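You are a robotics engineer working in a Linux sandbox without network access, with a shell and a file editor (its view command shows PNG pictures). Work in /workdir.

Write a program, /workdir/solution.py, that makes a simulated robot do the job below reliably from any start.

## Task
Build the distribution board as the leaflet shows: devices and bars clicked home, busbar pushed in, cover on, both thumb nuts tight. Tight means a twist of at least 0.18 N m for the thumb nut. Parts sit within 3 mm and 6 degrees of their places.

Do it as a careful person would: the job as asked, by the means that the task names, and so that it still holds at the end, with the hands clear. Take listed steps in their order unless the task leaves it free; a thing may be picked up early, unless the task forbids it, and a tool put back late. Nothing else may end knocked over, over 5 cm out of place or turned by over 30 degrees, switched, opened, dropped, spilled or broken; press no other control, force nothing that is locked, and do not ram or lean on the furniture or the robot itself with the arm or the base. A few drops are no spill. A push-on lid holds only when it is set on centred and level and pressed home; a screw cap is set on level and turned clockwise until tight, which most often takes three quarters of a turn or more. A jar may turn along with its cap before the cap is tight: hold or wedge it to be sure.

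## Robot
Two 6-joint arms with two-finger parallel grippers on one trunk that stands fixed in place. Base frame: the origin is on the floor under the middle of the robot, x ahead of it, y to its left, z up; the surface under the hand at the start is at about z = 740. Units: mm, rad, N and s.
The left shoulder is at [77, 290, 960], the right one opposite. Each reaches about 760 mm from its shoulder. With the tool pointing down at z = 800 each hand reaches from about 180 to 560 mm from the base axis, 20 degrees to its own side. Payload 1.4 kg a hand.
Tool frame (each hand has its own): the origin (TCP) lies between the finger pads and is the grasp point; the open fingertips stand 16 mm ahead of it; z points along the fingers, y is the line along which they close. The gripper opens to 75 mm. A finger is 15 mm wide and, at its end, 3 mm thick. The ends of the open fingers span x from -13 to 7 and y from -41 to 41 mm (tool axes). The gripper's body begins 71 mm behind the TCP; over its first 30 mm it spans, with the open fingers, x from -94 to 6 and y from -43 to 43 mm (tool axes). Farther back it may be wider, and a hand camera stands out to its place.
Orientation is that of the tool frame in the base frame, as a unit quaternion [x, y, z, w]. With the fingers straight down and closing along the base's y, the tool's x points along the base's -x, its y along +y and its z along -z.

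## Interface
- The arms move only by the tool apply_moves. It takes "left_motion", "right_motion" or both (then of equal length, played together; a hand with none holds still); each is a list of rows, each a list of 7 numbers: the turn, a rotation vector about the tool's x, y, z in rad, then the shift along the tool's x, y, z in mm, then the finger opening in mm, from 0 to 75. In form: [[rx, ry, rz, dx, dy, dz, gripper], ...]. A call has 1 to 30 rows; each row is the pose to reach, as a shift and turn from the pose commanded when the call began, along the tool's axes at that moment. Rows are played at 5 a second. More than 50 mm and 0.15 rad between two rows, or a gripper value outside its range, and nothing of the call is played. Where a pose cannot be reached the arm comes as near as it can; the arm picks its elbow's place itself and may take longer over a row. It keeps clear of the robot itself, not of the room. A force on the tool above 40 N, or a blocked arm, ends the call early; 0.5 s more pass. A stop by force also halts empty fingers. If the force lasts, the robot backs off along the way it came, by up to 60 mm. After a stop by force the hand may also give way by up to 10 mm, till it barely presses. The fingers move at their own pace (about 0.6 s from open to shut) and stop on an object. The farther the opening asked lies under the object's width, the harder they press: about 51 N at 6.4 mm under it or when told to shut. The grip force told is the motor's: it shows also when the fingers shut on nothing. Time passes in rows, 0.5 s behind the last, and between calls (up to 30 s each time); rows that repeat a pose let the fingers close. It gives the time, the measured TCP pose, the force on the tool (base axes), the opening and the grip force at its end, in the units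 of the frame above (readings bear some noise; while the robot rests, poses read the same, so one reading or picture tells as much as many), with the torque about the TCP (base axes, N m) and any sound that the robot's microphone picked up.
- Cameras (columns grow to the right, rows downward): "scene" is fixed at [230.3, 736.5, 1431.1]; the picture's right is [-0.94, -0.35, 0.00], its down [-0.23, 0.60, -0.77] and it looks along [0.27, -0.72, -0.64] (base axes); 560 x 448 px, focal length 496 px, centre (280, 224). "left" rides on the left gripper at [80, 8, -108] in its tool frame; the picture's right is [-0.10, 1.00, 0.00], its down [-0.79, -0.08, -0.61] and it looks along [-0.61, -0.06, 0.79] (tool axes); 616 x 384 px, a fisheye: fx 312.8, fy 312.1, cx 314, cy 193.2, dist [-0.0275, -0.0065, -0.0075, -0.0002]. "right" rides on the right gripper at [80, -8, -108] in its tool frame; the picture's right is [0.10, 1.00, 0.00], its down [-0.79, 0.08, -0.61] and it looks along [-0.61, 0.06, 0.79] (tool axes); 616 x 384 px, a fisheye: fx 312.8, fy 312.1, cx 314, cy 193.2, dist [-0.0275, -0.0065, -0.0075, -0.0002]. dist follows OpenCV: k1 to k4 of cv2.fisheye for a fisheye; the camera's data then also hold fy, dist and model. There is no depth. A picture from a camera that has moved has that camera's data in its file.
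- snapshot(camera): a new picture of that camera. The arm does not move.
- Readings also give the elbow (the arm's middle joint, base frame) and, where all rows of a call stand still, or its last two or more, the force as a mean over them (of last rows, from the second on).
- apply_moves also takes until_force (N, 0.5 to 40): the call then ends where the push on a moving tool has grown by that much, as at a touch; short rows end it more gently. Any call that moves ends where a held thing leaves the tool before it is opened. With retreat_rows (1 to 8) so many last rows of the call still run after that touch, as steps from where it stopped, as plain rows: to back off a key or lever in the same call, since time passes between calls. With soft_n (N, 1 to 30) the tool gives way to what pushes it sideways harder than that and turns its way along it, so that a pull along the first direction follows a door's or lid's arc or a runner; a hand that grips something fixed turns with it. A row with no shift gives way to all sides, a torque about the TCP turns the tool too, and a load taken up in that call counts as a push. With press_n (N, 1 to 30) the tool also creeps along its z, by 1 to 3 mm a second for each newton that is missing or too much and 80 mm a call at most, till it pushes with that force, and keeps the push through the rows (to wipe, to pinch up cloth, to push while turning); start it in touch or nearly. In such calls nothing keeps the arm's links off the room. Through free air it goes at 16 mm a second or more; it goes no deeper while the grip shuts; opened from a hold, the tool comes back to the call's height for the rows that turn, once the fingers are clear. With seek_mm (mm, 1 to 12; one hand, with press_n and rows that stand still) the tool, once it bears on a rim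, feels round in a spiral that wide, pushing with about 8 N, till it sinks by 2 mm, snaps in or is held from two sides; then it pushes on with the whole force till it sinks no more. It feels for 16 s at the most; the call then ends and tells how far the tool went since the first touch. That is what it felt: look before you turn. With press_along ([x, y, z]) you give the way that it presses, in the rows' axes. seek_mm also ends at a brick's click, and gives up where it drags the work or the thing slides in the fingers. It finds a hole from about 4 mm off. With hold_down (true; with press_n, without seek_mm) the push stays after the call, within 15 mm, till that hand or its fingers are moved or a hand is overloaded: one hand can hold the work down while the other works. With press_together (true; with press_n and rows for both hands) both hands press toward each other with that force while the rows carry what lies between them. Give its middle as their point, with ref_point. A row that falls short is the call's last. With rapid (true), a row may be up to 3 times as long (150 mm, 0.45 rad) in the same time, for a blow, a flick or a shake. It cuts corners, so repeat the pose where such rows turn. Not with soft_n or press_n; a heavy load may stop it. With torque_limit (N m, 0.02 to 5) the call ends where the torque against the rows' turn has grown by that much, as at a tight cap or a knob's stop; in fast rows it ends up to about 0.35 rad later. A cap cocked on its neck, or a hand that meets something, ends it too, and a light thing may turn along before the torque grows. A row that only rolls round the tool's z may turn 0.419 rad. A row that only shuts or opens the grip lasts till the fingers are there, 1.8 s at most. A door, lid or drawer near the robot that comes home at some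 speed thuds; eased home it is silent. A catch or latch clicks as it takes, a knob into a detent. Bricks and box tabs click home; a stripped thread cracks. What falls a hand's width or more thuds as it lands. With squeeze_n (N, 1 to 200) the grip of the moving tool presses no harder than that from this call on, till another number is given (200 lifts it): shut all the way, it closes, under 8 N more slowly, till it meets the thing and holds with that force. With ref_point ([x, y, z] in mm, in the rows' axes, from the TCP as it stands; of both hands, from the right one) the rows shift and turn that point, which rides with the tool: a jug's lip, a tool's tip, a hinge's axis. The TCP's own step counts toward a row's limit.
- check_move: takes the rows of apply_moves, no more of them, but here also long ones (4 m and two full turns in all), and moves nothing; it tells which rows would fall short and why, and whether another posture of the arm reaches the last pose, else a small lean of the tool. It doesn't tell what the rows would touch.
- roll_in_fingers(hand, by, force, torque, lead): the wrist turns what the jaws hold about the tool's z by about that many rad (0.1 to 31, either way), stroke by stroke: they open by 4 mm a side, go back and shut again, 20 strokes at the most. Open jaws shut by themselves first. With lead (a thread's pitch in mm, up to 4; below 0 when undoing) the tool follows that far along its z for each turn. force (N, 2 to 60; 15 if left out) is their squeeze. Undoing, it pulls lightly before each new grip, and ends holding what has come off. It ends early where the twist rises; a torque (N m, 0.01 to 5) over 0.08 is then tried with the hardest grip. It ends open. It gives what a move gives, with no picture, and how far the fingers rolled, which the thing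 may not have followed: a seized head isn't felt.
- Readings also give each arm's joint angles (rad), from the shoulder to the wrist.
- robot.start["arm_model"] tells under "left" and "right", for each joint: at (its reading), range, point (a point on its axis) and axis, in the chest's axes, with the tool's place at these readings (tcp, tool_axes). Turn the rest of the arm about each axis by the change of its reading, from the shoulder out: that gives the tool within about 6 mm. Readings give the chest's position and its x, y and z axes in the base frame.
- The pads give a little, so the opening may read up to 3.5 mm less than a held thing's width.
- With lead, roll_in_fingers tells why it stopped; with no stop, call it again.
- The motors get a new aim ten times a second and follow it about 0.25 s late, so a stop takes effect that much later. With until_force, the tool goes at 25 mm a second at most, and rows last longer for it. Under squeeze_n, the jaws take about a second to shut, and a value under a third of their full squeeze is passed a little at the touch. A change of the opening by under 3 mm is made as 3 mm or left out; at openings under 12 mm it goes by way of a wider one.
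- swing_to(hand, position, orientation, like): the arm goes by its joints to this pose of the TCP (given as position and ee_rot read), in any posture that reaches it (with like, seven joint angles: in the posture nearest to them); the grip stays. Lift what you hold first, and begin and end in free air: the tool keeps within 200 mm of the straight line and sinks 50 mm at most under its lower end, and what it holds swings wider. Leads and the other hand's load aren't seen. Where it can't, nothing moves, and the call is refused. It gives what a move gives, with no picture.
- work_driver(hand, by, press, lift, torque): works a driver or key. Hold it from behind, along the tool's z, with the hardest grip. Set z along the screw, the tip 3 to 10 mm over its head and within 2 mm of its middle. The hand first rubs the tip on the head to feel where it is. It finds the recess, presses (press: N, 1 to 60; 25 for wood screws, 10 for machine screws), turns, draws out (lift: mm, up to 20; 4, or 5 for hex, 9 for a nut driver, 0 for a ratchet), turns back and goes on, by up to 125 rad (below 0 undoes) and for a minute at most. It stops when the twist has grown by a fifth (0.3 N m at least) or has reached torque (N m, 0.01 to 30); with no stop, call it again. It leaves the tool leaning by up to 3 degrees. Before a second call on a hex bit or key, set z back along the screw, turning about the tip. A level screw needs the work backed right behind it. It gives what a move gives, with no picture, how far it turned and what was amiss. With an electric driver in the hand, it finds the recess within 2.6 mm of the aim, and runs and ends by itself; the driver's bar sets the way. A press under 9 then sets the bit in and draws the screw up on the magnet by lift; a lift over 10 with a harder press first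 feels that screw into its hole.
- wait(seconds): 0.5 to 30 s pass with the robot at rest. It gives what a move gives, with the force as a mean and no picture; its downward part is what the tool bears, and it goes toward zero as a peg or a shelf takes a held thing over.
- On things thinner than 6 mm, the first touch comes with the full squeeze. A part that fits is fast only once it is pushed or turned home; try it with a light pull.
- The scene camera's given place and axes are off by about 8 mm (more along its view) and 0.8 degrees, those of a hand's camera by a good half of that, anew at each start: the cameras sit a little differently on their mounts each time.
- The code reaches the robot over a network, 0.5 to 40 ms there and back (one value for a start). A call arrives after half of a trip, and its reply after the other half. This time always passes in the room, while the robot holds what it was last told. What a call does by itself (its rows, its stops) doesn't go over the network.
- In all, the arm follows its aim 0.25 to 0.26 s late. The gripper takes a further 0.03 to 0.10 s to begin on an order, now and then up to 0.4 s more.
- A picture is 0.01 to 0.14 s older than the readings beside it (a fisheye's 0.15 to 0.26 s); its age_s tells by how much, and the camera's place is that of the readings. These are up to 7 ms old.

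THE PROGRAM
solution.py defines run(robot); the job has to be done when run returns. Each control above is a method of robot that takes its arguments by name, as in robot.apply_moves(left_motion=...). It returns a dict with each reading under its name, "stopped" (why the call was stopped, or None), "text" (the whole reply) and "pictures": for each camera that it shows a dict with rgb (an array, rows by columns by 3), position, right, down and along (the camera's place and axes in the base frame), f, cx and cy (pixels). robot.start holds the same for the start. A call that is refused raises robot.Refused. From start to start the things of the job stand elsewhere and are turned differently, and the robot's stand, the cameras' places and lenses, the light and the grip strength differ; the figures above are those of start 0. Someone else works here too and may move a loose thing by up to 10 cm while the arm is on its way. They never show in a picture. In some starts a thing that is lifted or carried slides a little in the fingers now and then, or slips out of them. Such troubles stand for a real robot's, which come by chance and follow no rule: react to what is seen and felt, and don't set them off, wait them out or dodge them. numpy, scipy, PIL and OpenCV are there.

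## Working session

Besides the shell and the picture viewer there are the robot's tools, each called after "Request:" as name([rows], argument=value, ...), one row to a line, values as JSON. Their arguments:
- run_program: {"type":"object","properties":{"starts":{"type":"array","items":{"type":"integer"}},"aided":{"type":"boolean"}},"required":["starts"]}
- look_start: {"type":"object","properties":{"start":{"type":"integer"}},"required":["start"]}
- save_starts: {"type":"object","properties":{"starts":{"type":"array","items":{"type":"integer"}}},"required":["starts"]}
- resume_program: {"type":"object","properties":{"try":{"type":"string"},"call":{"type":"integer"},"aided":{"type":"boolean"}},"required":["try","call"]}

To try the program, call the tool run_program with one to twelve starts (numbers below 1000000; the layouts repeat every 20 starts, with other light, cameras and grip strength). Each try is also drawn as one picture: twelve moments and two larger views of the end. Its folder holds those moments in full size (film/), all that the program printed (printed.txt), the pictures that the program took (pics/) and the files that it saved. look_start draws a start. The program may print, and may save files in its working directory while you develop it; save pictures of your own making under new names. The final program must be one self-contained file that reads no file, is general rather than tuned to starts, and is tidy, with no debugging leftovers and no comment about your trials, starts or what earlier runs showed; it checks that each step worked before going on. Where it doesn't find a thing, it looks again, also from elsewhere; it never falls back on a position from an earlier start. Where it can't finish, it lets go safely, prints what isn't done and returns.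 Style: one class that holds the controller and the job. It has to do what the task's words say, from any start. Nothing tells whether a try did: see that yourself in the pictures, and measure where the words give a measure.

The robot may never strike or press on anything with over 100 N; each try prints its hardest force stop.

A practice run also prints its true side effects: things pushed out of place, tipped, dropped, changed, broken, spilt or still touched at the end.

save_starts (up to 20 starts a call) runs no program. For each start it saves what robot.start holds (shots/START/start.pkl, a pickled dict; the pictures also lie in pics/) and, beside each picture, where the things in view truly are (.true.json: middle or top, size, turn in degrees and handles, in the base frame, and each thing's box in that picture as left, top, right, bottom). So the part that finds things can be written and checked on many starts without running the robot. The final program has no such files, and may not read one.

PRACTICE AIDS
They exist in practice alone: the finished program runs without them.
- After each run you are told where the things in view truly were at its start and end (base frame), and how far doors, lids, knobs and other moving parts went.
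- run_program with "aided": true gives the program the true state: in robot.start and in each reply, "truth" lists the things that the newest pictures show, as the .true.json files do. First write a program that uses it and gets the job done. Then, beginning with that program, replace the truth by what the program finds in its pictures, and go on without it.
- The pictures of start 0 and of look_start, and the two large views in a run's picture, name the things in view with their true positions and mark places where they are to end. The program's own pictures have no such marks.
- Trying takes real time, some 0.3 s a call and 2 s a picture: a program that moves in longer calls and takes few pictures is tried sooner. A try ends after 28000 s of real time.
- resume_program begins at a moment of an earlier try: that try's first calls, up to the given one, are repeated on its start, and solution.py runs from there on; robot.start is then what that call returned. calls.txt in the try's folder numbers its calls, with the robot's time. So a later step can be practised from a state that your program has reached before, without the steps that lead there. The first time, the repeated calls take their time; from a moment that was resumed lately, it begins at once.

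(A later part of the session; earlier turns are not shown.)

```bash
cd /workdir && cat src/p_handle.py src/r_job.py dev/hooks.py dev/e6.py dev/truthpose.py dev/build.py
```

```text
    # ---- handling parts

    def best_fit(self, views, form, expected, starts, others, firm, enough):
        """Fits a shape from one start after another, till one of them shows enough of its edges."""
        best = Record(score=-1)
        for start in starts:
            best = max(best, fit_pose(views, form, start, (14, 10, 7, 5, 3, 2), others, firm, expected), key=lambda fit: fit.score)
            if best.score > enough:
                break
        return best

    def refit(self, part, views):
        """Fits a loose part to some views; one that rests on the table is kept level with it."""
        pose = grounded(part.sort, part.pose)
        resting = np.less(apart(pose, part.pose), (5, 8)).all()
        pose = pose if resting else part.pose
        spreads = ((15, 15, 1.5), (0.3, 0.3, 10)) if resting else (6, 5)
        firm = firmness(inverse(pose) @ shift(*carry(pose, part.sort.middle)), *spreads)
        starts = [shift(x, y) @ pose for x, y in itertools.product((0, -8, 8), repeat=2)]
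        return self.best_fit(views, part.sort.form, pose, starts, self.things(without=part), firm, 0.55)

    def check_grip(self, view):
        """Finds how the part sits in the fingers."""
        arm = view.arm
        slides = [np.eye(4), shift(z=6), shift(x=6), shift(x=-6)] + [turn(Y, degrees) for degrees in (-10, 10, -22, 22)]
        starts = [self.tool(arm) @ shift(*PAD) @ slide @ shift(*-PAD) @ inverse(arm.grip) for slide in slides]
        firm = firmness(arm.grip @ shift(*PAD), (4, 0.4, 4), (1, 6, 1))
        fit = self.best_fit([view], arm.held.sort.form, starts[0], starts, self.things(), firm, 0.5)
        self.log("grip", fit.score, fit.count, untwist(inverse(arm.grip) @ inverse(fit.pose) @ self.tool(arm)) * [1, 1, 1, 57, 57, 57])  # dev
        arm.grip = inverse(fit.pose) @ self.tool(arm)

    def holding(self, arm):
        """Tells whether a hand still holds its part; if not, that part counts as lost."""
        if arm.held and not -5 < self.read(arm, "width") - arm.width < 2.5:
            self.log("LOST", arm.held.sort.name, self.read(arm, "width"), arm.width)  # dev
            part, tool = arm.held, self.tool(arm)
            self.let_go(arm)
            self.lose(part)
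            self.mishaps.append((arm, tool))
        return arm.held is not None

    def lose(self, part):
        self.loose = [other for other in self.loose if other is not part]
        self.missing.append(part)

    def pick(self, part, move):
        """Takes a loose part; tells whether it is held."""
        arm = move.arm
        tool = skewed(part.pose @ move.grip, move.skew)
        if not self.travel(arm, self.posture(arm, tool @ shift(z=-HOVER)), min(move.width + SPARE, 75)):
            self.mishaps.append((arm, tool))
            return False
        fit = self.refit(part, [self.snap(arm)])
        self.log("refit", part.sort.name, fit.score, fit.count, fit.pose[:3, 3] - part.pose[:3, 3], apart(fit.pose, part.pose)[1])  # dev
        if fit.score < 0.3:
            self.mishaps.append((arm, tool))
            self.lose(part)
            return False
        part.pose = fit.pose
        tool = skewed(part.pose @ move.grip, move.skew)
        self.settle(arm, tool @ shift(z=-22), 2.0)
        self.servo(arm, tool @ shift(z=-8))
        self.settle(arm, tool, 1.2, tries=3)
        off = untwist(inverse(tool) @ self.tool(arm))
        self.hold(arm, 2, 0)
        self.hold(arm, 2)
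        arm.held, arm.grip, arm.width = part, move.grip @ twist(off * (1, 0, 1, 0, 1, 0)), move.width
        self.loose = [other for other in self.loose if other is not part]
        if self.holding(arm):
            self.glide(arm, shift(z=18) @ self.pose(arm))
        return self.holding(arm)

    def let_go(self, arm):
        """Eases off, opens the fingers and draws them back."""
        part, arm.held = arm.held, None
        part.pose, arm.grip = self.pose(arm), np.eye(4)
        self.aim_at(arm, self.angles(arm) + 0.5 * arm.trim, 25.0)
        tool = self.tool(arm)
        self.hold(arm, 2, min(max(arm.width, self.read(arm, "width")) + SPARE, 75))
        self.glide(arm, tool @ shift(z=-HOVER), 14.0)

    def set_down(self, arm, place):
        """Stands the held part on the table."""
        part = arm.held
        arrived = self.travel(arm, self.posture(arm, shift(z=20) @ place))
        if not self.holding(arm) or not arrived:
            self.mishaps.append((arm, place @ arm.grip))
            return False
        self.check_grip(self.snap(arm))
        self.settle(arm, shift(z=7) @ place, 2.0)
        self.push(arm, shift(z=-2) @ place, -3 * Z)
        self.log("down", untwist(inverse(place) @ self.pose(arm)) * [1, 1, 1, 57, 57, 57])  # dev
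        if self.holding(arm):
            self.let_go(arm)
            part.pose = grounded(part.sort, part.pose)
            self.loose.append(part)
        return True

    def put_back(self, arm):
        """Sets the held part down wherever that is easiest."""
        part = arm.held
        places, solids = self.free_places(part, ())[0], self.obstacles()
        tools = places @ arm.grip
        costs = self.reach_costs(arm, tools) + 4 * (1 + tools[:, 2, 2]) + np.linalg.norm(tools[:, :3, 3] - self.tool(arm)[:3, 3], axis=1) / 200
        for _, place in sorted(((costs[k] + min(self.room_cost(arm, tools[k], arm.width, solids), 30), places[k])
                                for k in costs.argsort()[:60]), key=lambda entry: entry[0])[:4]:
            if not arm.held or self.set_down(arm, place):
                break
        return arm.held is None

    # ---- fitting parts

    def sight_assembly(self, view, others):
        """The pose of the board as one view finds it, which is the most exact for that hand near that place."""
        form = joined([(BOARD, np.eye(4))] + [(part.sort.form, part.seat) for part in self.mounted])
        others = others + [(part.sort.form, part.pose) for part in self.loose]
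        fit = fit_pose([view], form, self.board, (10, 7, 5, 3, 2, 2), others, firmness(np.eye(4), 2.5, 0.3), self.board)
        self.log("local board", fit.score, fit.count, untwist(inverse(self.board) @ fit.pose) * [1, 1, 1, 57, 57, 57])  # dev
        return fit.pose

    def before(self, sort, seat, distance, aside=0.0):
        """The pose on the board of a part that is on its way into a seat."""
        return shift(*aside * sort.entry.aside - distance * sort.entry.way) @ seat

    def stand_by(self, arm, seat):
        """The posture in which a held part waits near its seat for the last look."""
        sort, solids, balls = arm.held.sort, self.obstacles(), self.riding_balls(arm)
        postures = [self.posture(arm, self.board @ self.before(sort, seat, sort.entry.depth + extra, aside))
                    for extra, aside in ((12, 14), (12, 9), (25, 14), (25, 9), (40, 9))]
        return max(postures, key=lambda angles: min(self.gap(arm, angles, solids, balls), 9, 200 * slack(arm.chain, angles)))

    def ease_in(self, arm, board, seat):
        """Creeps up to a seat, and enters it only once the part is in line."""
        sort = arm.held.sort
        way, depth = board[:3, :3] @ sort.entry.way, sort.entry.depth
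        self.settle(arm, board @ self.before(sort, seat, depth + 8, 5), 2.5, tries=3)
        distance = depth + 6.0
        while distance > depth - 4:
            miss = self.servo(arm, board @ self.before(sort, seat, distance, 0.3))
            distance -= 2.2 if np.linalg.norm(np.cross(miss, way)) < 0.9 or distance < depth + 1 else 0.6
        for distance in np.arange(distance - 2, 0, -5):
            self.servo(arm, board @ self.before(sort, seat, distance))

    def drive(self, arm, pose, way, forces, point=(0, 0, 0)):
        """Pushes harder and harder till something clicks, then eases off; tells whether it did."""
        clicks = self.clicks
        for force in forces:
            whole = self.push(arm, pose, force * way, point)
            self.log("PUSH", force, untwist(inverse(pose) @ self.pose(arm)) * [1, 1, 1, 57, 57, 57])  # dev
            if self.clicks > clicks or not whole:
                break
        self.push(arm, pose, 2 * way, point)
        return self.clicks > clicks

    def inspect(self, arm, part, seat):
        """Looks at a part that should be in its seat; tells whether it is, and the board's pose."""
        view = self.snap(arm)
        board = self.sight_assembly(view, [(part.sort.form, self.board @ seat)])
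        others = [(form, board @ inverse(self.board) @ pose) for form, pose in self.fixtures()]
        starts = [board @ self.before(part.sort, seat, distance) for distance in (0, 5, part.sort.entry.depth)]
        fit = self.best_fit([view], part.sort.form, starts[0], starts, others, firmness(np.eye(4), 4, 3), 0.5)
        self.log("INSPECT", part.sort.name, fit.score, fit.count, untwist(inverse(board @ seat) @ fit.pose) * [1, 1, 1, 57, 57, 57])  # dev
        part.pose = self.board @ inverse(board) @ fit.pose
        return fit.score > 0.25 and np.less(apart(fit.pose, board @ seat), (3.2, 5)).all(), board

    def press_home(self, part, seat, board):
        """Presses a part that lies in its seat with shut fingers; tells whether it clicked."""
        way, spot = board[:3, :3] @ part.sort.entry.way, carry(board @ seat, part.sort.entry.button)
        tools = np.array([shift(*spot) @ turn(Z, heading) @ turn(Y, lean) @ turn(Z, roll - heading) @ DOWN @ shift(*-TIP)
                          for lean in range(0, 60, 5) for heading in range(0, 360, 15) for roll in range(0, 360, 15)])
        slant = tools[:, :3, 2] @ way
        costs = np.array([self.reach_costs(arm, tools) + np.where(slant > 0.6, 25 * (1 - slant), np.inf) for arm in self.arms])
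        solids = solids_of(self.furniture() + self.things() + [(part.sort.form, self.board @ seat)])
        back, best = shift(*-5 * way), Record(cost=np.inf)
        for side, number in np.transpose(np.unravel_index(costs.argsort(None)[:1500], costs.shape)):
            if costs[side, number] >= best.cost - 0.5:
                break
            arm, tool = self.arms[side], self.board @ inverse(board) @ back @ tools[number]
            cost = costs[side, number] + self.room_cost(arm, tool, 0, solids, spare=0)
            best = min(best, Record(cost=cost, arm=arm, tool=tools[number]), key=lambda option: option.cost)
        self.log("PRESS", best.cost, best.cost < 99 and (best.arm.name, best.tool[:3, 2]))  # dev
        if not np.isfinite(best.cost):
            return False
        arm, tool = best.arm, best.tool
        self.loose.append(part)
        away = shift(*-14 * way) @ tool @ shift(z=-10)
        arrived = self.travel(arm, self.posture(arm, away), 0)
        self.loose.pop()
        if not arrived:
            self.mishaps.append((arm, tool))
            return False
        tool = self.sight_assembly(self.snap(arm), [(part.sort.form, part.pose)]) @ inverse(board) @ tool
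        self.settle(arm, back @ tool, 1.0)
        self.servo(arm, tool)
        clicked = self.drive(arm, tool, unit(2 * way + tool[:3, 2]), (6, 14, 20, 24, 28, 32), TIP)
        self.glide(arm, away)
        return clicked

    def install(self, arm, seat):
        """Brings the held part into a seat; tells whether it is home."""
        part, sort = arm.held, arm.held.sort
        for _ in range(3):
            arrived = self.travel(arm, self.stand_by(arm, seat))
            if not self.holding(arm) or not arrived:
                break
            view = self.snap(arm)
            self.check_grip(view)
            board = self.sight_assembly(view, [(sort.form, self.pose(arm))])
            if clearance(self.obstacles(), carry_balls(self.board @ seat @ arm.grip, np.vstack([arm.balls, finger_balls(arm.width)]))) < -1.5:
                self.log("GRIP WONT DO")  # dev
                break
            self.ease_in(arm, board, seat)
            way = board[:3, :3] @ sort.entry.way
            self.push(arm, board @ seat, 5 * way)
            short = (board @ seat - self.pose(arm))[:3, 3] @ way
            self.log("SHORT", short)  # dev
            self.checkpoint("in", arm=arm, seat=seat, board=board)  # dev
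            if sort is NUT:
                return self.screw_on(arm, board, seat)
            clicked = sort.entry.button is not None and short < 7 and self.drive(arm, board @ seat, way, (10, 15, 19, 23, 27))
            short = (board @ seat - self.pose(arm))[:3, 3] @ way
            self.log("SHORT", short, clicked)  # dev
            if not self.holding(arm):
                break
            if clicked or short < 3.5:
                self.let_go(arm)
                placed, board = self.inspect(arm, part, seat)
                if clicked or placed and (sort.entry.button is None or any(self.press_home(part, seat, board) for _ in range(2))):
                    part.seat = seat
                    self.mounted.append(part)
                    return True
                self.loose.append(part)
                break
            self.glide(arm, board @ self.before(sort, seat, sort.entry.depth + 12))
        self.mishaps.append((arm, self.board @ seat @ arm.grip))
        return False
    # ---- the job

    def seat_of(self, part):
        return next(seat for sort, seat in LEAFLET[len(self.mounted):] if sort is part.sort)

    def advance(self, part, aside=False, shunned=()):
        """Makes one move that brings a part nearer to its seat; tells whether there was any to make."""
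        move = self.plan(part, self.seat_of(part), aside, shunned)
        if not move.taking < 8 and len(shunned) < 2:
            for other in self.in_the_way(part):
                if not any(other is spared for spared in shunned) and self.advance(other, True, (*shunned, part)):
                    return True
        if not np.isfinite(move.cost):
            self.log("NONE", part.sort.name)  # dev
            return False
        self.log_plan(part, move)  # dev
        if self.pick(part, move):
            if move.place is None:
                self.install(move.arm, move.seat)
            else:
                self.set_down(move.arm, move.place)
        return True

    def next_part(self):
        """The part to deal with now: one that the growing assembly would hide, or else the leaflet's next."""
        for part in self.loose:
            if not part.cleared:
                later = self.fixtures(self.mounted_before(part.sort, self.seat_of(part)))
                if self.grip_costs(part.sort, part.pose, solids_of(self.furniture() + later)).min() > 4:
                    return part, True
                part.cleared = True
        wanted = [part for part in self.loose if part.sort is LEAFLET[len(self.mounted)][0]]
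        solids = self.obstacles
        return min(wanted, key=lambda part: self.grip_costs(part.sort, part.pose, solids(part)).min(), default=None), False

    def build(self):
        tries = 0
        while len(self.mounted) < len(LEAFLET) and tries < 16:
            count = len(self.mounted)
            self.checkpoint("step")  # dev
            if not all(self.put_back(arm) for arm in self.arms if arm.held):
                break
            self.find_missing()
            part, early = self.next_part()
            if part is None:
                break
            if early:
                self.log("EARLY", part.sort.name)  # dev
                pose = part.pose
                part.cleared = not self.advance(part, True) or apart(pose, part.pose)[0] > 50
            elif not self.advance(part):
                break
            tries = tries + 1 if len(self.mounted) == count else 0
import pickle, time, os, json
np.set_printoptions(precision=2,suppress=True,linewidth=220)
_LOG=open('log.txt','w',buffering=1); _N=[0]; _T0=time.time()
class Counting:
    def __init__(self,r): self.r=r; self.start=r.start; self.Refused=r.Refused
    def __getattr__(self,k):
        f=getattr(self.r,k)
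        def g(**kw): _N[0]+=1; return f(**kw)
        return g
def _log(self,*a): print('%.1f'%self.reading['clock'],*[('%.2f'%x if isinstance(x,float) else x) for x in a],file=_LOG)
def _extra(r): return ' | '.join(l[:300] for l in r['text'].split('\n') if not l.startswith(('left_','right_','chest','clock','stops so','right joints','left joints')))
def _log_move(self,arm,rows,options):
    r=self.reading; m=self.read_pose(arm)
    _log(self,'  #%d'%_N[0],arm.name[0],len(rows),'rows',m[:3,3].round(1),'err',(m[:3,3]-arm.aim[:3,3]).round(1),'F',self.read(arm,'ft_force'),'w',r[arm.name+'_width'],'g',r[arm.name+'_grasp_force'],options or '',_extra(r))
_V=[0]
def _log_view(self,view,reply):
    view.n=_V[0]; _V[0]+=1; a=view.arm
    self.truth=reply.get('truth')
    pickle.dump(dict(hand=a.name,rgb=reply['pictures'][a.name]['rgb'],lens=a.lens,opening=view.opening,angles=view.angles,chain=a.chain,errors=a.errors,mount=a.mount,board=self.board,truth=reply.get('truth'),clock=self.reading['clock'],grip=a.grip,held=a.held and a.held.sort.name,loose=[(p.sort.name,p.pose) for p in self.loose],mounted=[(p.sort.name,p.seat) for p in self.mounted],other=[(o.chain,o.errors,self.angles(o)) for o in self.arms if o is not a][0]),open('v%03d.pkl'%view.n,'wb'))
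    _log(self,'  #%d'%_N[0],'view',view.n,a.name)
def _log_plan(self,p,m):
    lean=lambda P:np.degrees(np.arccos(-(P@m.grip)[2,2]))
    self.log('PLAN',p.sort.name,m.arm.name,m.cost,'w',m.width,'lean',lean(p.pose),lean(self.board@m.seat if m.place is None else m.place),'skew',m.skew,'at',middle_of(p).round(),'seat' if m.place is None else m.place[:3,3],'real %.0f cpu %.0f'%(time.time()-_T0,time.process_time()))
_SHARED={**{s.name:s for s,_ in LEAFLET},**{'seat%d'%k:s for k,(_,s) in enumerate(LEAFLET)}}
def _checkpoint(self,tag,**extra):
    class P(pickle.Pickler):
        def persistent_id(s,o):
            for k,v in _SHARED.items():
                if v is o: return k
    with open('cp%04d.pkl'%_N[0],'wb') as f: P(f).dump(({k:v for k,v in self.__dict__.items() if k not in('robot','reading','views')},extra))
    self.log('CHECKPOINT',tag,_N[0])
def restore(robot,run,call):
    class U(pickle.Unpickler):
        def persistent_load(s,k): return _SHARED[k]
    d,extra=U(open('/workdir/runs/%s/cp%04d.pkl'%(run,call),'rb')).load()
    b=BoardBuilder.__new__(BoardBuilder); b.__dict__.update(d); b.robot=Counting(robot); b.reading=robot.start; _N[0]=call
    return b,Record(**extra)
BoardBuilder.log=_log; BoardBuilder.log_move=_log_move; BoardBuilder.log_view=_log_view; BoardBuilder.log_plan=_log_plan; BoardBuilder.checkpoint=_checkpoint
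def from_truth(b,T):
    parts=parts_from_truth(T)
    for p in parts: p.pose=b.gauge@p.pose; p.cleared=False
    return parts
def _find_missing(b):
    for p in b.missing:
        P=middle_of(p); arm=b.arms[int(P[1]>0)]
        for d in ((0.2,0,-1),(0.6,0,-1),(0,0.5,-1)):
            if b.look_at(arm,(P[0],P[1],740),d,280): pass
        T=[t for t in b.robot.start['truth']] if False else b.truth
        new=[q for q in from_truth(b,T) if q.sort is p.sort or ('breaker' in q.sort.name and 'breaker' in p.sort.name and not 'leak' in q.sort.name+p.sort.name)]
        new=[q for q in new if all(np.linalg.norm(middle_of(q)-middle_of(o))>15 for o in b.loose) and all(np.linalg.norm(middle_of(q)-carry(b.board@o.seat,o.sort.middle))>8 for o in b.mounted)]
        b.log('REFIND',p.sort.name,len(new))
        if new: p.pose=min(new,key=lambda q:apart(q.pose,p.pose)[0]).pose; b.loose.append(p)
    b.missing=[]
BoardBuilder.find_missing=_find_missing
def survey(b,arm):
    for x,y,d in ((600,40,(0.45,-0.3,-1)),(600,230,(0.45,0,-1)),(600,420,(0.45,0.2,-1)),(300,440,(-0.1,0.2,-1)),(300,250,(-0.2,0,-1)),(300,60,(-0.1,-0.3,-1))):
        v=b.look_at(arm,(x,y*arm.side,740),np.multiply(d,(1,arm.side,1)),300); b.log('survey',x,y,v is not None)
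def run(robot):
    b=BoardBuilder(Counting(robot)); T=robot.start['truth']; b.gauge=np.eye(4); b.loose=from_truth(b,T)
    key=[k for k in range(20) if json.load(open(f'/workdir/shots/{k}/pics/000_scene.true.json'))['things'][0]['centre']==T[0]['centre']][0]
    B=json.load(open('/workdir/tmp/boards.json'))[str(key)]; TB=shift(B[0],B[1],748)@turn(Z,B[2]); b.board=TB
    for arm in b.arms: b.park(arm)
    for arm in b.arms: b.calibrate_arm(arm); survey(b,arm)
    b.gauge=b.board@inverse(TB); b.loose=from_truth(b,T); b.log('gauge',b.board[:3,3]-TB[:3,3],apart(b.board,TB))
    b.leaflet=(shape(box("white",(0,150),190,(0,330)),500),shift(b.board[0,3]+200,b.board[1,3],740)@turn(Y,25))
    if not SURVEY_ONLY: b.build()
    for arm in b.arms: b.park(arm)
def _screw(b,arm,board,seat):
    for k in range(4):
        r=b.robot.roll_in_fingers(hand=arm.name,by=6.0,force=15,torque=0.25,lead=1.5); b.note(r)
        b.log('ROLL',untwist(inverse(board@seat)@b.pose(arm))*[1,1,1,57,57,57],b.read(arm,'ft_torque'),_extra(r))
        if r['stopped']: break
    arm.aim=b.read_pose(arm); arm.opening=40; p=arm.held; b.let_go(arm); b.snap(arm); p.seat=seat; b.mounted.append(p)
BoardBuilder.screw_on=_screw
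SORTS={'comb busbar':BUSBAR,'board cover':COVER,'main switch':MAIN_SWITCH,'earth leakage breaker':LEAKAGE_BREAKER,'arrester socket':SOCKET,'end stop':END_STOP,'arrester cartridge':CARTRIDGE,'neutral bar':NEUTRAL_BAR,'earth bar':EARTH_BAR,'thumb nut':NUT}
def parts_from_truth(T):
    out=[]; br=iter((YELLOW,BLUE,GREEN,BLUE,BLACK,GREEN))
    for t in T:
        sort=next(br) if t['name']=='circuit breaker' else SORTS[t['name']]
        R=turn(Z,t['yaw'])
        if t['tilt']>45: R=R@turn(X,90) if 'bar' in t['name'] else R@(turn(Z,180) if (sort is MAIN_SWITCH or sort is LEAKAGE_BREAKER) else np.eye(4))@turn(Y,-90)
        W=shift(*t['centre'])@R@shift(*-sort.middle); W[2,3]+=740-carry(W,sort.form.corners)[...,2].min()
        out.append(Record(sort=sort,pose=W))
    return out
import sys,glob,re
def source():
    src=''
    for f in sorted(glob.glob('/workdir/src/[a-z]_*.py')):
        t=open(f).read().strip('\n')
        src+=('' if not src else '\n\n' if t.startswith('    ') else '\n\n\n')+t
    return src+'\n'
if __name__=='__main__':
    # build.py final | build.py dev [experiment.py ...] [NAME=value ...]
    src=source()
    if sys.argv[1]=='final':
        src=''.join(l for l in src.splitlines(True) if not l.rstrip().endswith('# dev'))
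    else:
        src+='\n\n'+open('/workdir/dev/hooks.py').read()+''.join('\n'+(f+'\n' if '=' in f else open('/workdir/dev/'+f).read()) for f in sys.argv[2:])
    compile(src,'solution.py','exec'); open('/workdir/solution.py','w').write(src); print(len(src.splitlines()),'lines')
```

```bash
cd /workdir && python dev/build.py dev truthpose.py SURVEY_ONLY=False e6.py
```

```text
1567 lines
```

Request:
run_program(starts=[13,0,11,10], aided=true)

```text
start 13: the program ran to its end; ended at 1341 s after 1219 calls; force stops 0; side effects: none; picture: runs/016_start13/film.png
truly, at the start (base frame, mm): comb busbar middle [616.0, 151.0, 747.0], turned 108.0 degrees; board cover middle [638.0, -362.0, 751.0], turned 159.0 degrees; main switch middle [298.0, -68.0, 758.0], turned -31.0 degrees; earth leakage breaker middle [481.0, 505.0, 758.0], turned 81.0 degrees; circuit breaker middle [612.0, 381.0, 777.0], turned -90.0 degrees; circuit breaker middle [522.0, 244.0, 777.0], turned -87.0 degrees; circuit breaker middle [318.0, 151.0, 777.0], turned -114.0 degrees; circuit breaker middle [499.0, 412.0, 777.0], turned -105.0 degrees; circuit breaker middle [408.0, 259.0, 777.0], turned -55.0 degrees; circuit breaker middle [440.0, 331.0, 777.0], turned -111.0 degrees; arrester socket middle [338.0, 48.0, 749.0], turned -34.0 degrees; end stop middle [611.0, -184.0, 745.0], turned -112.0 degrees; arrester cartridge middle [293.0, -243.0, 747.0], turned -177.0 degrees; neutral bar middle [490.0, -223.0, 747.0], turned -3.0 degrees; earth bar middle [601.0, 308.0, 747.0], turned 180.0 degrees; thumb nut middle [267.0, -157.0, 746.0], turned -124.0 degrees
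truly, at the end (base frame, mm): comb busbar middle [357.0, 495.0, 747.0], turned -139.0 degrees; board cover middle [638.0, -362.0, 751.0], turned 159.0 degrees; main switch middle [495.0, 106.0, 788.0], turned -90.0 degrees; earth leakage breaker middle [495.0, 70.0, 788.0], turned -90.0 degrees; circuit breaker middle [495.0, 43.0, 788.0], turned -90.0 degrees; circuit breaker middle [495.0, 25.0, 788.0], turned -90.0 degrees; circuit breaker middle [495.0, 7.0, 788.0], turned -90.0 degrees; circuit breaker middle [495.0, -11.0, 788.0], turned -90.0 degrees; circuit breaker middle [495.0, -29.0, 788.0], turned -90.0 degrees; circuit breaker middle [495.0, -47.0, 788.0], turned -89.0 degrees; arrester socket middle [495.0, -65.0, 782.0], turned -90.0 degrees; end stop middle [414.0, -242.0, 754.0], turned 178.0 degrees; arrester cartridge middle [293.0, -243.0, 747.0], turned -177.0 degrees; earth bar middle [559.0, -35.0, 759.0], turned 90.0 degrees; thumb nut middle [267.0, -157.0, 746.0], turned -124.0 degrees; thumb nut middle [432.0, -245.0, 748.0], turned -158.0 degrees

start 0: the program ran to its end; ended at 899 s after 793 calls; force stops 1, the hardest at 40 N; side effects: none; picture: runs/016_start0/film.png
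truly, at the start (base frame, mm): comb busbar middle [634.0, -9.0, 747.0], turned -99.0 degrees; board cover middle [593.0, -426.0, 751.0], turned 4.0 degrees; main switch middle [457.0, 382.0, 758.0], turned 11.0 degrees; earth leakage breaker middle [328.0, -39.0, 758.0], turned 179.0 degrees; circuit breaker middle [635.0, 300.0, 777.0], turned -114.0 degrees; circuit breaker middle [533.0, 124.0, 777.0], turned -89.0 degrees; circuit breaker middle [350.0, 192.0, 777.0], turned -97.0 degrees; circuit breaker middle [389.0, 286.0, 777.0], turned -90.0 degrees; circuit breaker middle [349.0, 122.0, 777.0], turned -84.0 degrees; circuit breaker middle [495.0, 176.0, 777.0], turned -61.0 degrees; arrester socket middle [341.0, -409.0, 749.0], turned 178.0 degrees; end stop middle [242.0, -192.0, 745.0], turned -166.0 degrees; arrester cartridge middle [332.0, -146.0, 747.0], turned -19.0 degrees; neutral bar middle [546.0, -283.0, 747.0], turned -140.0 degrees; earth bar middle [624.0, 142.0, 747.0], turned 73.0 degrees; thumb nut middle [386.0, -252.0, 746.0], turned -71.0 degrees
truly, at the end (base frame, mm): comb busbar middle [527.0, 495.0, 747.0], turned -100.0 degrees; board cover middle [593.0, -426.0, 751.0], turned 4.0 degrees; main switch middle [495.0, 6.0, 788.0], turned -90.0 degrees; earth leakage breaker middle [495.0, -30.0, 788.0], turned -90.0 degrees; circuit breaker middle [495.0, -57.0, 788.0], turned -90.0 degrees; circuit breaker middle [495.0, -75.0, 788.0], turned -90.0 degrees; circuit breaker middle [495.0, -93.0, 788.0], turned -90.0 degrees; circuit breaker middle [495.0, -111.0, 788.0], turned -90.0 degrees; circuit breaker middle [495.0, -129.0, 788.0], turned -90.0 degrees; circuit breaker middle [495.0, -147.0, 788.0], turned -90.0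 degrees; arrester socket middle [502.0, -169.0, 784.0], turned -90.0 degrees; end stop middle [445.0, -192.0, 765.0], turned -102.0 degrees; arrester cartridge middle [332.0, -146.0, 747.0], turned -19.0 degrees; neutral bar middle [559.0, -25.0, 759.0], turned 90.0 degrees; thumb nut middle [386.0, -252.0, 746.0], turned -71.0 degrees; thumb nut middle [647.0, -296.0, 746.0], turned -55.0 degrees

start 11: the program ran to its end; ended at 955 s after 842 calls; force stops 0; side effects: none; picture: runs/016_start11/film.png
truly, at the start (base frame, mm): comb busbar middle [661.0, -84.0, 747.0], turned 91.0 degrees; board cover middle [656.0, -487.0, 751.0], turned 0.0 degrees; main switch middle [533.0, 364.0, 758.0], turned 118.0 degrees; earth leakage breaker middle [709.0, 340.0, 758.0], turned -179.0 degrees; circuit breaker middle [627.0, 269.0, 777.0], turned -92.0 degrees; circuit breaker middle [604.0, 161.0, 777.0], turned -82.0 degrees; circuit breaker middle [480.0, 153.0, 777.0], turned -99.0 degrees; circuit breaker middle [369.0, 209.0, 777.0], turned -91.0 degrees; circuit breaker middle [473.0, 219.0, 777.0], turned -93.0 degrees; circuit breaker middle [529.0, 278.0, 777.0], turned -104.0 degrees; arrester socket middle [418.0, -82.0, 749.0], turned -168.0 degrees; end stop middle [385.0, 62.0, 745.0], turned 62.0 degrees; arrester cartridge middle [456.0, -323.0, 747.0], turned 5.0 degrees; neutral bar middle [629.0, -267.0, 747.0], turned -156.0 degrees; earth bar middle [292.0, 120.0, 747.0], turned -91.0 degrees; thumb nut middle [347.0, -200.0, 746.0], turned 179.0 degrees
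truly, at the end (base frame, mm): comb busbar middle [275.0, -19.0, 747.0], turned -160.0 degrees; board cover middle [656.0, -487.0, 751.0], turned 0.0 degrees; main switch middle [545.0, 6.0, 788.0], turned -89.0 degrees; earth leakage breaker middle [545.0, -30.0, 788.0], turned -90.0 degrees; circuit breaker middle [545.0, -57.0, 788.0], turned -90.0 degrees; circuit breaker middle [545.0, -111.0, 788.0], turned -90.0 degrees; circuit breaker middle [545.0, -93.0, 788.0], turned -90.0 degrees; circuit breaker middle [545.0, -75.0, 788.0], turned -90.0 degrees; circuit breaker middle [545.0, -129.0, 788.0], turned -90.0 degrees; circuit breaker middle [545.0, -147.0, 788.0], turned -90.0 degrees; arrester socket middle [570.0, -170.0, 790.0], turned -77.0 degrees; end stop middle [541.0, -189.0, 761.0], turned -180.0 degrees; arrester cartridge middle [456.0, -323.0, 747.0], turned 5.0 degrees; neutral bar middle [609.0, -25.0, 759.0], turned 90.0 degrees; thumb nut middle [347.0, -200.0, 746.0], turned 179.0 degrees; thumb nut middle [429.0, -179.0, 746.0], turned 83.0 degrees

start 10: the program ran to its end; ended at 1282 s after 1213 calls; force stops 6, the hardest at 40 N; side effects: none; picture: runs/016_start10/film.png
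truly, at the start (base frame, mm): comb busbar middle [625.0, -110.0, 747.0], turned 80.0 degrees; board cover middle [555.0, -367.0, 751.0], turned 0.0 degrees; main switch middle [562.0, 438.0, 758.0], turned -178.0 degrees; earth leakage breaker middle [587.0, 221.0, 777.0], turned -87.0 degrees; circuit breaker middle [581.0, 326.0, 777.0], turned -110.0 degrees; circuit breaker middle [590.0, 150.0, 777.0], turned -97.0 degrees; circuit breaker middle [405.0, 197.0, 777.0], turned -76.0 degrees; circuit breaker middle [419.0, 376.0, 777.0], turned -115.0 degrees; circuit breaker middle [462.0, 320.0, 777.0], turned -92.0 degrees; circuit breaker middle [458.0, 271.0, 777.0], turned -82.0 degrees; arrester socket middle [332.0, -153.0, 749.0], turned -123.0 degrees; end stop middle [422.0, -462.0, 745.0], turned -165.0 degrees; arrester cartridge middle [523.0, -254.0, 747.0], turned 58.0 degrees; neutral bar middle [342.0, -329.0, 747.0], turned -68.0 degrees; earth bar middle [320.0, 73.0, 747.0], turned -139.0 degrees; thumb nut middle [349.0, -10.0, 746.0], turned 53.0 degrees
truly, at the end (base frame, mm): comb busbar middle [269.0, 216.0, 747.0], turned -179.0 degrees; board cover middle [555.0, -367.0, 751.0], turned 0.0 degrees; main switch middle [495.0, 56.0, 788.0], turned -90.0 degrees; earth leakage breaker middle [495.0, 20.0, 788.0], turned -90.0 degrees; circuit breaker middle [495.0, -7.0, 788.0], turned -90.0 degrees; circuit breaker middle [495.0, -61.0, 788.0], turned -90.0 degrees; circuit breaker middle [495.0, -97.0, 788.0], turned -91.0 degrees; circuit breaker middle [495.0, -25.0, 788.0], turned -90.0 degrees; circuit breaker middle [495.0, -79.0, 788.0], turned -90.0 degrees; circuit breaker middle [495.0, -43.0, 788.0], turned -89.0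 degrees; arrester socket middle [332.0, -153.0, 749.0], turned -123.0 degrees; end stop middle [422.0, -462.0, 745.0], turned -165.0 degrees; arrester cartridge middle [523.0, -254.0, 747.0], turned 58.0 degrees; neutral bar middle [559.0, 25.0, 759.0], turned 90.0 degrees; earth bar middle [559.0, -85.0, 759.0], turned -90.0 degrees; thumb nut middle [349.0, -10.0, 746.0], turned 53.0 degrees
```

```bash
cd /workdir && for s in 13; do grep -E "PLAN|refit| grip|SHORT|INSPECT|PRESS|LOST|NONE|ROUTE|ROLL|heard|stopped|EARLY|REFIND|WONT|gauge" runs/016_start$s/log.txt | cut -c1-200; done
```

```text
84.3 gauge [ 5.66 -3.78  0.  ] (np.float64(6.803733138760218), np.float64(0.2738724108243883))
84.3 EARLY busbar
84.3 PLAN busbar left 12.39 w 16 lean 30.00 30.00 skew 0 at [621. 148. 747.] [362.57 496.94 740.  ] real 85 cpu 4
89.1 refit busbar 0.70 322.00 [1.11 6.33 0.63] 1.04
101.5 grip 0.59 291.50 [-0.01  0.08 -0.5   0.17 -0.63 -0.25]
108.0 PLAN neutral bar right 18.11 w 56.00 lean 50.00 40.00 skew 0 at [ 497. -227.  747.] [ 360. -180.  740.] real 115 cpu 12
124.6 refit neutral bar 0.65 169.00 [-3.91  6.38 -0.01] 0.35
138.2 grip 0.68 130.00 [ 2.55  0.03 -4.9   0.16 -1.27 -0.24]
143.6 PLAN neutral bar left 2.60 w 56.00 lean 25.00 25.00 skew 0 at [ 359. -183.  751.] seat real 142 cpu 14
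153.0 refit neutral bar 0.03 150.50 [-7.44  7.62 -0.07] 0.40
166.0 REFIND neutral bar 1
166.0 PLAN neutral bar left 3.39 w 56.00 lean 40.00 40.00 skew 0 at [ 444. -206.  751.] seat real 161 cpu 15
174.8 refit neutral bar 0.60 151.50 [-2.15  1.31  1.58] 0.48
185.9 grip 0.57 93.00 [ 0.49  0.12  0.52  0.16 -3.23 -0.18]
193.9 SHORT -0.04
196.2   #170 l 2 rows [558.1  76.5 766.6] err [ 83.8 -35.2  83.5] F [-0.2  1.2  2.2] w 54.60 g 58.00  stopped in row 2 (left hand): the arm was blocked (hand on something outside); the commanded pose 
197.0 SHORT 0.06 False
201.0 INSPECT neutral bar 0.50 102.50 [-0.2   1.05  0.78 -0.53  0.76 -0.54]
201.0 PRESS 0.78 ('left', array([ 0.17, -0.04, -0.98]))
213.8   #189 l 2 rows [557.7  80.4 781.5] err [ 58.6 -33.4  84.4] F [-1.   0.5 20.5] w 0.00 g 44.60  heard: snap
216.7 PLAN earth bar left 27.06 w 21.50 lean 15.00 15.00 skew 0 at [605. 305. 747.] [273.09 108.23 747.  ] real 206 cpu 18
221.5 refit earth bar 0.63 130.00 [3.15 6.67 0.3 ] 0.93
234.0 grip 0.65 42.00 [-0.34 -0.12 -0.09  0.04  0.65 -0.08]
238.7 PLAN earth bar right 17.76 w 56.00 lean 50.00 40.00 skew 0 at [278. 101. 747.] [ 280. -380.  740.] real 227 cpu 19
250.7 refit earth bar 0.47 165.50 [0.06 3.89 0.4 ] 0.76
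267.1 grip 0.64 131.00 [ 4.79 -0.   -6.04 -0.12 -1.2   0.14]
272.5 PLAN earth bar right 2.36 w 14.00 lean 25.00 25.00 skew 0 at [ 278. -384.  751.] seat real 256 cpu 21
277.6 refit earth bar 0.81 134.00 [-0.96 -2.04  0.84] 0.11
288.4 grip 0.67 76.00 [ 0.64 -0.17  0.9  -0.05 -0.71 -0.12]
295.8 SHORT -0.30
301.3 SHORT 0.96 False
305.2 INSPECT earth bar 0.80 102.00 [-0.08 -0.25  1.03  0.89 -0.16 -0.07]
305.2 PRESS 0.96 ('right', array([ 0.15,  0.09, -0.98]))
319.1   #272 r 2 rows [555.  -33.2 783.2] err [45.9 15.5 67.9] F [-2.7 -0.5 15.2] w 0.00 g 44.90  heard: snap
321.4 PLAN main switch right 2.63 w 44.60 lean 35.00 55.00 skew 0 at [304. -73. 758.] seat real 294 cpu 23
329.3 refit main switch 0.75 207.50 [-1.6   8.13  0.53] 2.24
344.4 grip 0.64 125.50 [-0.76 -0.08 -0.09 -0.34 -0.21  0.22]
351.5 SHORT -0.24
354.6   #303 r 1 rows [495.6  91.8 814.7] err [ 55.2  54.4 101.8] F [ 1.5 -0.1  0.5] w 44.50 g 58.70  stopped in row 1 (right hand): the arm was blocked; the commanded pose is now the measured one
355.3 SHORT 0.52 False
359.2 INSPECT main switch 0.58 174.00 [ 0.43 -0.06  1.7  -0.08  0.04 -1.35]
359.2 PRESS 0.47 ('left', array([ 0.08, -0.04, -1.  ]))
376.8   #322 l 1 rows [509.  112.4 833.5] err [ 89.  -13.7 109.6] F [-0.2  0.6  0.3] w 0.00 g 44.70  stopped in row 1 (left hand): the arm was blocked (hand on something outside); the commanded pose i
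378.6 PRESS 0.47 ('left', array([ 0.08, -0.04, -1.  ]))
388.9   #337 l 6 rows [509.6 111.9 833.1] err [12.6  0.8 16.7] F [-0.1 -0.6  0.5] w 0.00 g 44.40  stopped in row 1 (left hand): the arm was blocked (hand on something outside); the commanded pose is n
389.8 PLAN main switch left 0.62 w 35.40 lean 9.91 10.00 skew 0 at [500. 106. 789.] seat real 350 cpu 25
395.1 refit main switch 0.67 233.50 [ 0.5   1.72 -0.03] 1.03
404.0 grip 0.56 181.50 [-0.32  0.06 -0.1  -0.16 -0.36  0.08]
413.2 SHORT 0.24
415.4   #366 l 1 rows [493.1 107.4 811.8] err [ 34.  -14.6  54.4] F [ 1.9 -1.3 17.5] w 35.10 g 58.20  heard: snap
416.5 SHORT -0.13 True
420.4 INSPECT main switch 0.66 241.50 [ 0.18 -0.17  0.65  0.2  -0.22  0.28]
420.4 PLAN earth leakage breaker left 9.33 w 44.60 lean 15.00 15.00 skew 0 at [484. 501. 758.] [260.56 -27.92 757.7 ] real 378 cpu 26
424.9 refit earth leakage breaker 0.67 216.50 [0.02 9.52 3.2 ] 2.60
435.2 LOST earth leakage breaker 0.0 44.60
446.3 REFIND earth leakage breaker 1
446.3 PLAN earth leakage breaker left 9.36 w 44.60 lean 15.00 15.00 skew 0 at [499. 511. 758.] [260.56 -27.92 757.7 ] real 397 cpu 27
448.5 refit earth leakage breaker 0.69 218.00 [0.19 9.38 3.54] 2.66
458.6 LOST earth leakage breaker 0.0 44.60
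470.1 REFIND earth leakage breaker 1
470.1 PLAN earth leakage breaker left 9.36 w 44.60 lean 15.00 15.00 skew 0 at [489. 531. 758.] [260.56 -27.92 757.7 ] real 419 cpu 28
473.1 refit earth leakage breaker 0.70 218.50 [0.11 9.04 3.42] 2.84
483.5 LOST earth leakage breaker 0.0 44.60
494.7 REFIND earth leakage breaker 1
494.7 PLAN earth leakage breaker left 9.36 w 44.60 lean 15.00 15.00 skew 0 at [479. 548. 758.] [260.56 -27.92 757.7 ] real 437 cpu 28
497.5 refit earth leakage breaker 0.66 216.50 [0.31 9.49 3.79] 2.63
507.8 LOST earth leakage breaker 0.0 44.60
519.1 REFIND earth leakage breaker 1
519.1 PLAN earth leakage breaker left 9.37 w 44.60 lean 15.00 15.00 skew 0 at [479. 560. 758.] [260.56 -27.92 757.7 ] real 455 cpu 29
521.9 refit earth leakage breaker 0.66 217.00 [0.33 9.43 4.2 ] 2.58
531.8 LOST earth leakage breaker 0.0 44.60
543.2 REFIND earth leakage breaker 1
543.2 PLAN earth leakage breaker left 9.39 w 44.60 lean 15.00 15.00 skew 0 at [470. 581. 758.] [260.56 -27.92 757.7 ] real 473 cpu 30
545.9 refit earth leakage breaker 0.66 215.50 [-0.1  10.11  4.79] 2.36
556.1 LOST earth leakage breaker 0.0 44.60
567.7 REFIND earth leakage breaker 1
567.7 PLAN earth leakage breaker left 9.38 w 44.60 lean 15.00 15.00 skew 0 at [460. 593. 758.] [260.56 -27.92 757.7 ] real 493 cpu 30
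570.4 refit earth leakage breaker 0.67 216.00 [-0.44 10.18  5.12] 2.61
580.6 LOST earth leakage breaker 0.0 44.60
591.6 REFIND earth leakage breaker 1
591.6 PLAN earth leakage breaker left 9.38 w 44.60 lean 15.00 15.00 skew 0 at [451. 605. 758.] [260.56 -27.92 757.7 ] real 512 cpu 31
594.3 refit earth leakage breaker 0.69 220.50 [ 4.75 10.59  5.19] 3.62
604.5 LOST earth leakage breaker 0.0 44.60
615.5 REFIND earth leakage breaker 1
615.5 PLAN earth leakage breaker left 9.41 w 44.60 lean 20.00 20.00 skew 0 at [442. 622. 758.] [260.56 -27.92 757.7 ] real 530 cpu 32
618.2 refit earth leakage breaker 0.65 224.50 [ 0.1  10.11  5.44] 3.00
633.0 grip 0.68 213.50 [ 0.6  -0.21  0.62 -0.28  1.31 -1.27]
639.6 PLAN earth leakage breaker right 2.90 w 44.60 lean 45.00 45.00 skew 0 at [280. -60. 758.] seat real 551 cpu 33
647.5 refit earth leakage breaker 0.75 219.50 [-1.89  3.19 -0.13] 0.07
662.6 grip 0.63 124.00 [ 0.94 -0.07  0.04  0.18  0.17 -0.26]
672.1 SHORT 0.32
674.9   #640 r 2 rows [492.8  53.1 807.8] err [56.6 54.9 89.8] F [-1.  -1.8 19. ] w 44.70 g 57.80  heard: snap
676.7 SHORT 0.29 True
681.4 INSPECT earth leakage breaker 0.54 157.50 [ 0.13 -0.03  0.26  0.03  0.15 -0.48]
681.4 PLAN yellow breaker left 7.84 w 17.60 lean 30.00 30.00 skew 0 at [616. 378. 778.] [280.27 320.75 740.  ] real 586 cpu 34
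688.9 refit yellow breaker 0.64 141.50 [3.55 5.49 1.23] 1.92
699.1 grip 0.50 72.50 [-1.6   0.17  1.78  0.09 -0.65  0.05]
706.2 PLAN yellow breaker left 1.37 w 44.60 lean 15.00 15.00 skew 0 at [278. 319. 778.] seat real 606 cpu 34
712.1 refit yellow breaker 0.66 245.50 [-1.97  0.77 -0.42] 0.28
723.5 grip 0.61 141.50 [ 0.7   0.17 -0.05  0.52  0.49 -0.04]
732.9 SHORT 0.38
735.3   #694 l 1 rows [492.5  42.5 814.4] err [ 34.  -19.1  63.2] F [-4.2  2.2 17.4] w 44.20 g 57.70  heard: snap
736.4 SHORT -0.57 True
740.5 INSPECT yellow breaker 0.75 106.00 [-0.04 -0.08 -0.27  0.04  0.33  0.06]
740.5 PLAN blue breaker left 7.71 w 17.60 lean 25.00 25.00 skew 0 at [503. 408. 778.] [460.27 440.75 740.  ] real 637 cpu 36
745.5 refit blue breaker 0.63 167.00 [2.45 7.2  1.1 ] 1.50
755.3 grip 0.57 82.50 [-0.15  0.24  1.01  0.54 -0.23  0.19]
760.2 PLAN blue breaker left 1.38 w 44.60 lean 20.00 20.00 skew 0 at [527. 240. 778.] seat real 654 cpu 36
767.5 refit blue breaker 0.71 244.50 [0.39 3.97 0.22] 1.14
780.3 grip 0.60 134.50 [-0.15  0.12 -0.21  0.21 -0.96 -0.05]
787.5 SHORT 0.20
789.2   #744 l 1 rows [493.3  24.1 812.1] err [ 28.7 -21.2  53.7] F [-1.6  0.  14.1] w 44.20 g 57.90  heard: snap
790.4 SHORT -0.09 True
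794.4 INSPECT blue breaker 0.69 101.50 [ 0.14 -0.04 -0.2  -0.01  0.24  0.18]
794.4 PLAN green breaker right 1.38 w 44.60 lean 25.00 25.00 skew 0 at [323. 146. 778.] seat real 680 cpu 38
803.6 refit green breaker 0.70 243.00 [-0.25  7.53  0.34] 1.31
816.0 grip 0.67 146.50 [ 0.11 -0.06  0.62  0.19  0.01  0.16]
823.3 SHORT 1.04
825.2   #777 r 2 rows [494.3  -2.9 811.5] err [33.5 30.2 58.3] F [ 4.   0.7 15.4] w 44.50 g 58.20  heard: snap
826.4 SHORT 0.25 True
831.1 INSPECT green breaker 0.64 190.50 [ 0.21  0.01  0.33  0.07  0.13 -0.08]
831.1 PLAN blue breaker left 1.83 w 44.60 lean 30.00 30.00 skew 0 at [458. 439. 778.] seat real 708 cpu 39
837.8 refit blue breaker 0.68 241.00 [ 0.18 -0.8   1.71] 0.63
850.9 grip 0.61 144.00 [ 0.66  0.18 -0.4   0.37 -1.35  0.1 ]
859.7 SHORT -0.15
861.5   #812 l 2 rows [495.   -9.7 814.7] err [ 35.5 -30.7  60.1] F [ 1.  -1.5 14.6] w 44.20 g 57.70  heard: snap
862.7 SHORT -0.76 True
866.6 INSPECT blue breaker 0.67 81.00 [-0.12  0.05  0.15  0.13  0.21 -0.07]
866.6 PLAN black breaker left 2.00 w 44.60 lean 30.00 30.00 skew 0 at [413. 255. 778.] seat real 734 cpu 40
870.0 refit black breaker 0.69 227.00 [ 1.    5.31 -0.23] 0.31
881.9 grip 0.67 137.50 [ 0.9   0.2  -1.28  0.32 -1.73 -0.25]
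889.5 SHORT 0.16
891.5   #841 l 2 rows [494.1 -25.1 814. ] err [ 37.7 -31.6  64. ] F [ 3.3 -2.1 16. ] w 44.50 g 58.30  heard: snap
892.9 SHORT -0.18 True
896.8 INSPECT black breaker 0.67 72.50 [ 0.23 -0.01  0.09  0.07  0.07  0.25]
896.8 PLAN green breaker right 4.50 w 44.60 lean 65.00 65.00 skew 0 at [444. 327. 778.] seat real 761 cpu 42
907.4 refit green breaker 0.64 207.00 [2.25 5.55 2.27] 1.53
918.9 grip 0.67 154.00 [ 0.75 -0.13 -1.53  0.28 -1.81 -0.27]
927.0 SHORT -0.14
928.9   #873 r 2 rows [495.7 -60.5 805.9] err [36.2 28.1 70.5] F [-1.1 -1.2 15.3] w 44.20 g 58.20  heard: snap
930.2 SHORT 0.14 True
934.1 INSPECT green breaker 0.57 146.00 [ 1.15  0.13  0.46  0.15 -1.18  0.46]
934.1 PLAN arrester socket right 3.56 w 44.00 lean 25.00 65.00 skew 0 at [344.  43. 749.] seat real 790 cpu 43
941.2 refit arrester socket 0.76 204.00 [-12.75  -6.25  -0.65] 28.97
951.4 LOST arrester socket 3.9 44.00
970.3 REFIND arrester socket 1
970.3 PLAN arrester socket right 1.58 w 44.00 lean 20.00 20.00 skew 0 at [375. -42. 771.] seat real 813 cpu 45
982.1 refit arrester socket 0.54 255.00 [-2.49  5.47 -0.41] 0.65
992.7 grip 0.50 189.00 [ 0.73 -0.06 -0.17 -0.27 -0.07  0.07]
1000.8 SHORT 0.82
1002.3   #930 r 1 rows [495.5 -75.  810.9] err [32.3 18.8 49.2] F [-5.3 -1.1 13.8] w 44.20 g 58.20  heard: snap
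1003.4 SHORT -0.27 True
1008.2 INSPECT arrester socket 0.45 212.00 [ 0.79 -0.06  0.89 -0.14  0.27 -0.15]
1008.2 PLAN end stop right 15.55 w 29.00 lean 25.00 25.00 skew 0 at [ 618. -187.  745.] [ 428.5  -254.72  744.9 ] real 844 cpu 47
1014.3 refit end stop 0.38 109.50 [-1.79 -4.37 -0.41] 0.19
1024.2 grip 0.37 67.00 [-0.07 -0.02  0.45 -0.04 -0.17  0.06]
1033.5 PLAN end stop right 5.69 w 52.00 lean 45.00 45.00 skew 0 at [ 424. -239.  745.] seat real 865 cpu 48
1038.6 refit end stop 0.31 101.50 [ 9.38 -5.18  0.2 ] 11.45
1053.3 grip 0.42 72.50 [ 1.65 -0.01  4.16  0.   12.48  0.05]
1053.3 GRIP WONT DO
1059.4 grip 0.50 73.50 [-0.08  0.01 -0.19  0.06  0.25 -0.11]
1064.4 PLAN end stop right 5.51 w 52.00 lean 35.00 55.00 skew 0 at [ 420. -237.  745.] seat real 889 cpu 50
1072.2 refit end stop 0.13 100.00 [-2.29 -4.2  -0.08] 0.09
1079.5 REFIND end stop 1
1079.5 PLAN end stop right 5.50 w 52.00 lean 35.00 55.00 skew 0 at [ 406. -213.  745.] seat real 902 cpu 52
1083.3 refit end stop 0.23 99.00 [ 1.05 -1.19 -0.26] 0.15
1090.6 REFIND end stop 1
1090.6 PLAN end stop right 10.50 w 52.00 lean 35.00 55.00 skew 0 at [ 406. -213.  745.] seat real 913 cpu 53
1094.6 refit end stop 0.25 98.50 [ 1.04 -0.63 -0.14] 0.10
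1101.8 REFIND end stop 1
1101.8 PLAN end stop right 10.74 w 52.00 lean 45.00 45.00 skew 0 at [ 406. -213.  745.] seat real 924 cpu 54
1108.7 refit end stop 0.51 102.00 [-0.33  2.37  0.64] 1.71
1122.1 grip 0.48 76.00 [ 0.8  -0.    0.25 -0.15 -2.14  0.24]
1129.3 SHORT 2.95
1135.5 SHORT 4.15 False
1140.7 grip 0.54 76.00 [-0.14 -0.03  0.17 -0.1   0.89  0.18]
1148.6 SHORT 3.06
1154.8 SHORT 4.76 False
1159.8 grip 0.56 75.00 [-0.08 -0.01  0.14 -0.02  0.09  0.02]
1166.3 SHORT 3.11
1172.6 SHORT 5.19 False
1180.9 grip 0.38 75.00 [ 0.06 -0.07 -0.36 -0.4  -1.7   0.67]
1189.7 PLAN end stop right 10.65 w 52.00 lean 35.00 55.00 skew 0 at [ 423. -241.  745.] seat real 1008 cpu 58
1197.8 refit end stop 0.28 110.50 [-3.79 -8.58 -0.13] 3.53
1205.2 REFIND end stop 1
1205.2 PLAN end stop right 13.92 w 29.00 lean 5.00 5.00 skew 0 at [ 421. -246.  745.] [ 362.95 -343.26  744.9 ] real 1021 cpu 59
1208.0 refit end stop 0.09 110.50 [3.21 8.84 0.03] 14.96
1214.9 REFIND end stop 1
1214.9 PLAN end stop right 13.96 w 29.00 lean 5.00 5.00 skew 0 at [ 421. -246.  745.] [ 357.05 -376.74  744.9 ] real 1031 cpu 60
1222.5 refit end stop 0.09 80.00 [-10.84 -19.31   0.08] 9.74
1230.0 REFIND end stop 1
1230.0 PLAN end stop right 13.94 w 52.00 lean 5.00 5.00 skew 0 at [ 421. -246.  745.] [ 362.95 -343.26  744.9 ] real 1046 cpu 61
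1236.2 refit end stop 0.12 112.00 [13.98 10.09 -0.11] 25.30
1245.5 REFIND end stop 1
1245.5 PLAN end stop right 15.13 w 29.00 lean 25.00 25.00 skew 0 at [ 421. -246.  745.] [ 417.05 -223.26  744.9 ] real 1060 cpu 62
1253.4 refit end stop 0.17 90.50 [ 9.6  12.25  0.2 ] 6.44
1261.1 REFIND end stop 1
1261.1 PLAN end stop right 15.72 w 29.00 lean 25.00 25.00 skew 0 at [ 421. -246.  745.] [ 357.05 -376.74  744.9 ] real 1074 cpu 64
1267.9 refit end stop 0.20 106.00 [ 5.68 -3.01  0.26] 9.52
1276.6 REFIND end stop 1
1276.6 PLAN end stop right 15.85 w 52.00 lean 30.00 30.00 skew 0 at [ 421. -246.  745.] [ 351.5  -374.72  744.9 ] real 1087 cpu 65
1282.9 refit end stop 0.13 105.50 [-2.57  1.56  0.07] 17.34
1292.6 REFIND end stop 1
1292.6 PLAN end stop right 16.17 w 29.00 lean 30.00 30.00 skew -12 at [ 421. -246.  745.] [ 346.98 -370.93  744.9 ] real 1101 cpu 67
1296.0 refit end stop 0.08 81.50 [4.72 9.3  0.01] 11.73
1304.1 REFIND end stop 1
1304.1 PLAN end stop right 16.48 w 29.00 lean 30.00 30.00 skew -12 at [ 421. -246.  745.] [ 373.02 -349.07  744.9 ] real 1113 cpu 69
1313.9 refit end stop 0.13 82.00 [ 2.3   2.11 -0.05] 24.57
1323.8 REFIND end stop 1
1323.8 PLAN end stop left 18.72 w 29.00 lean 45.00 45.00 skew 12 at [ 421. -246.  745.] [266.98  10.93 744.9 ] real 1131 cpu 71
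1334.4 refit end stop 0.24 101.50 [-9.09 13.73 -0.56] 11.29
```

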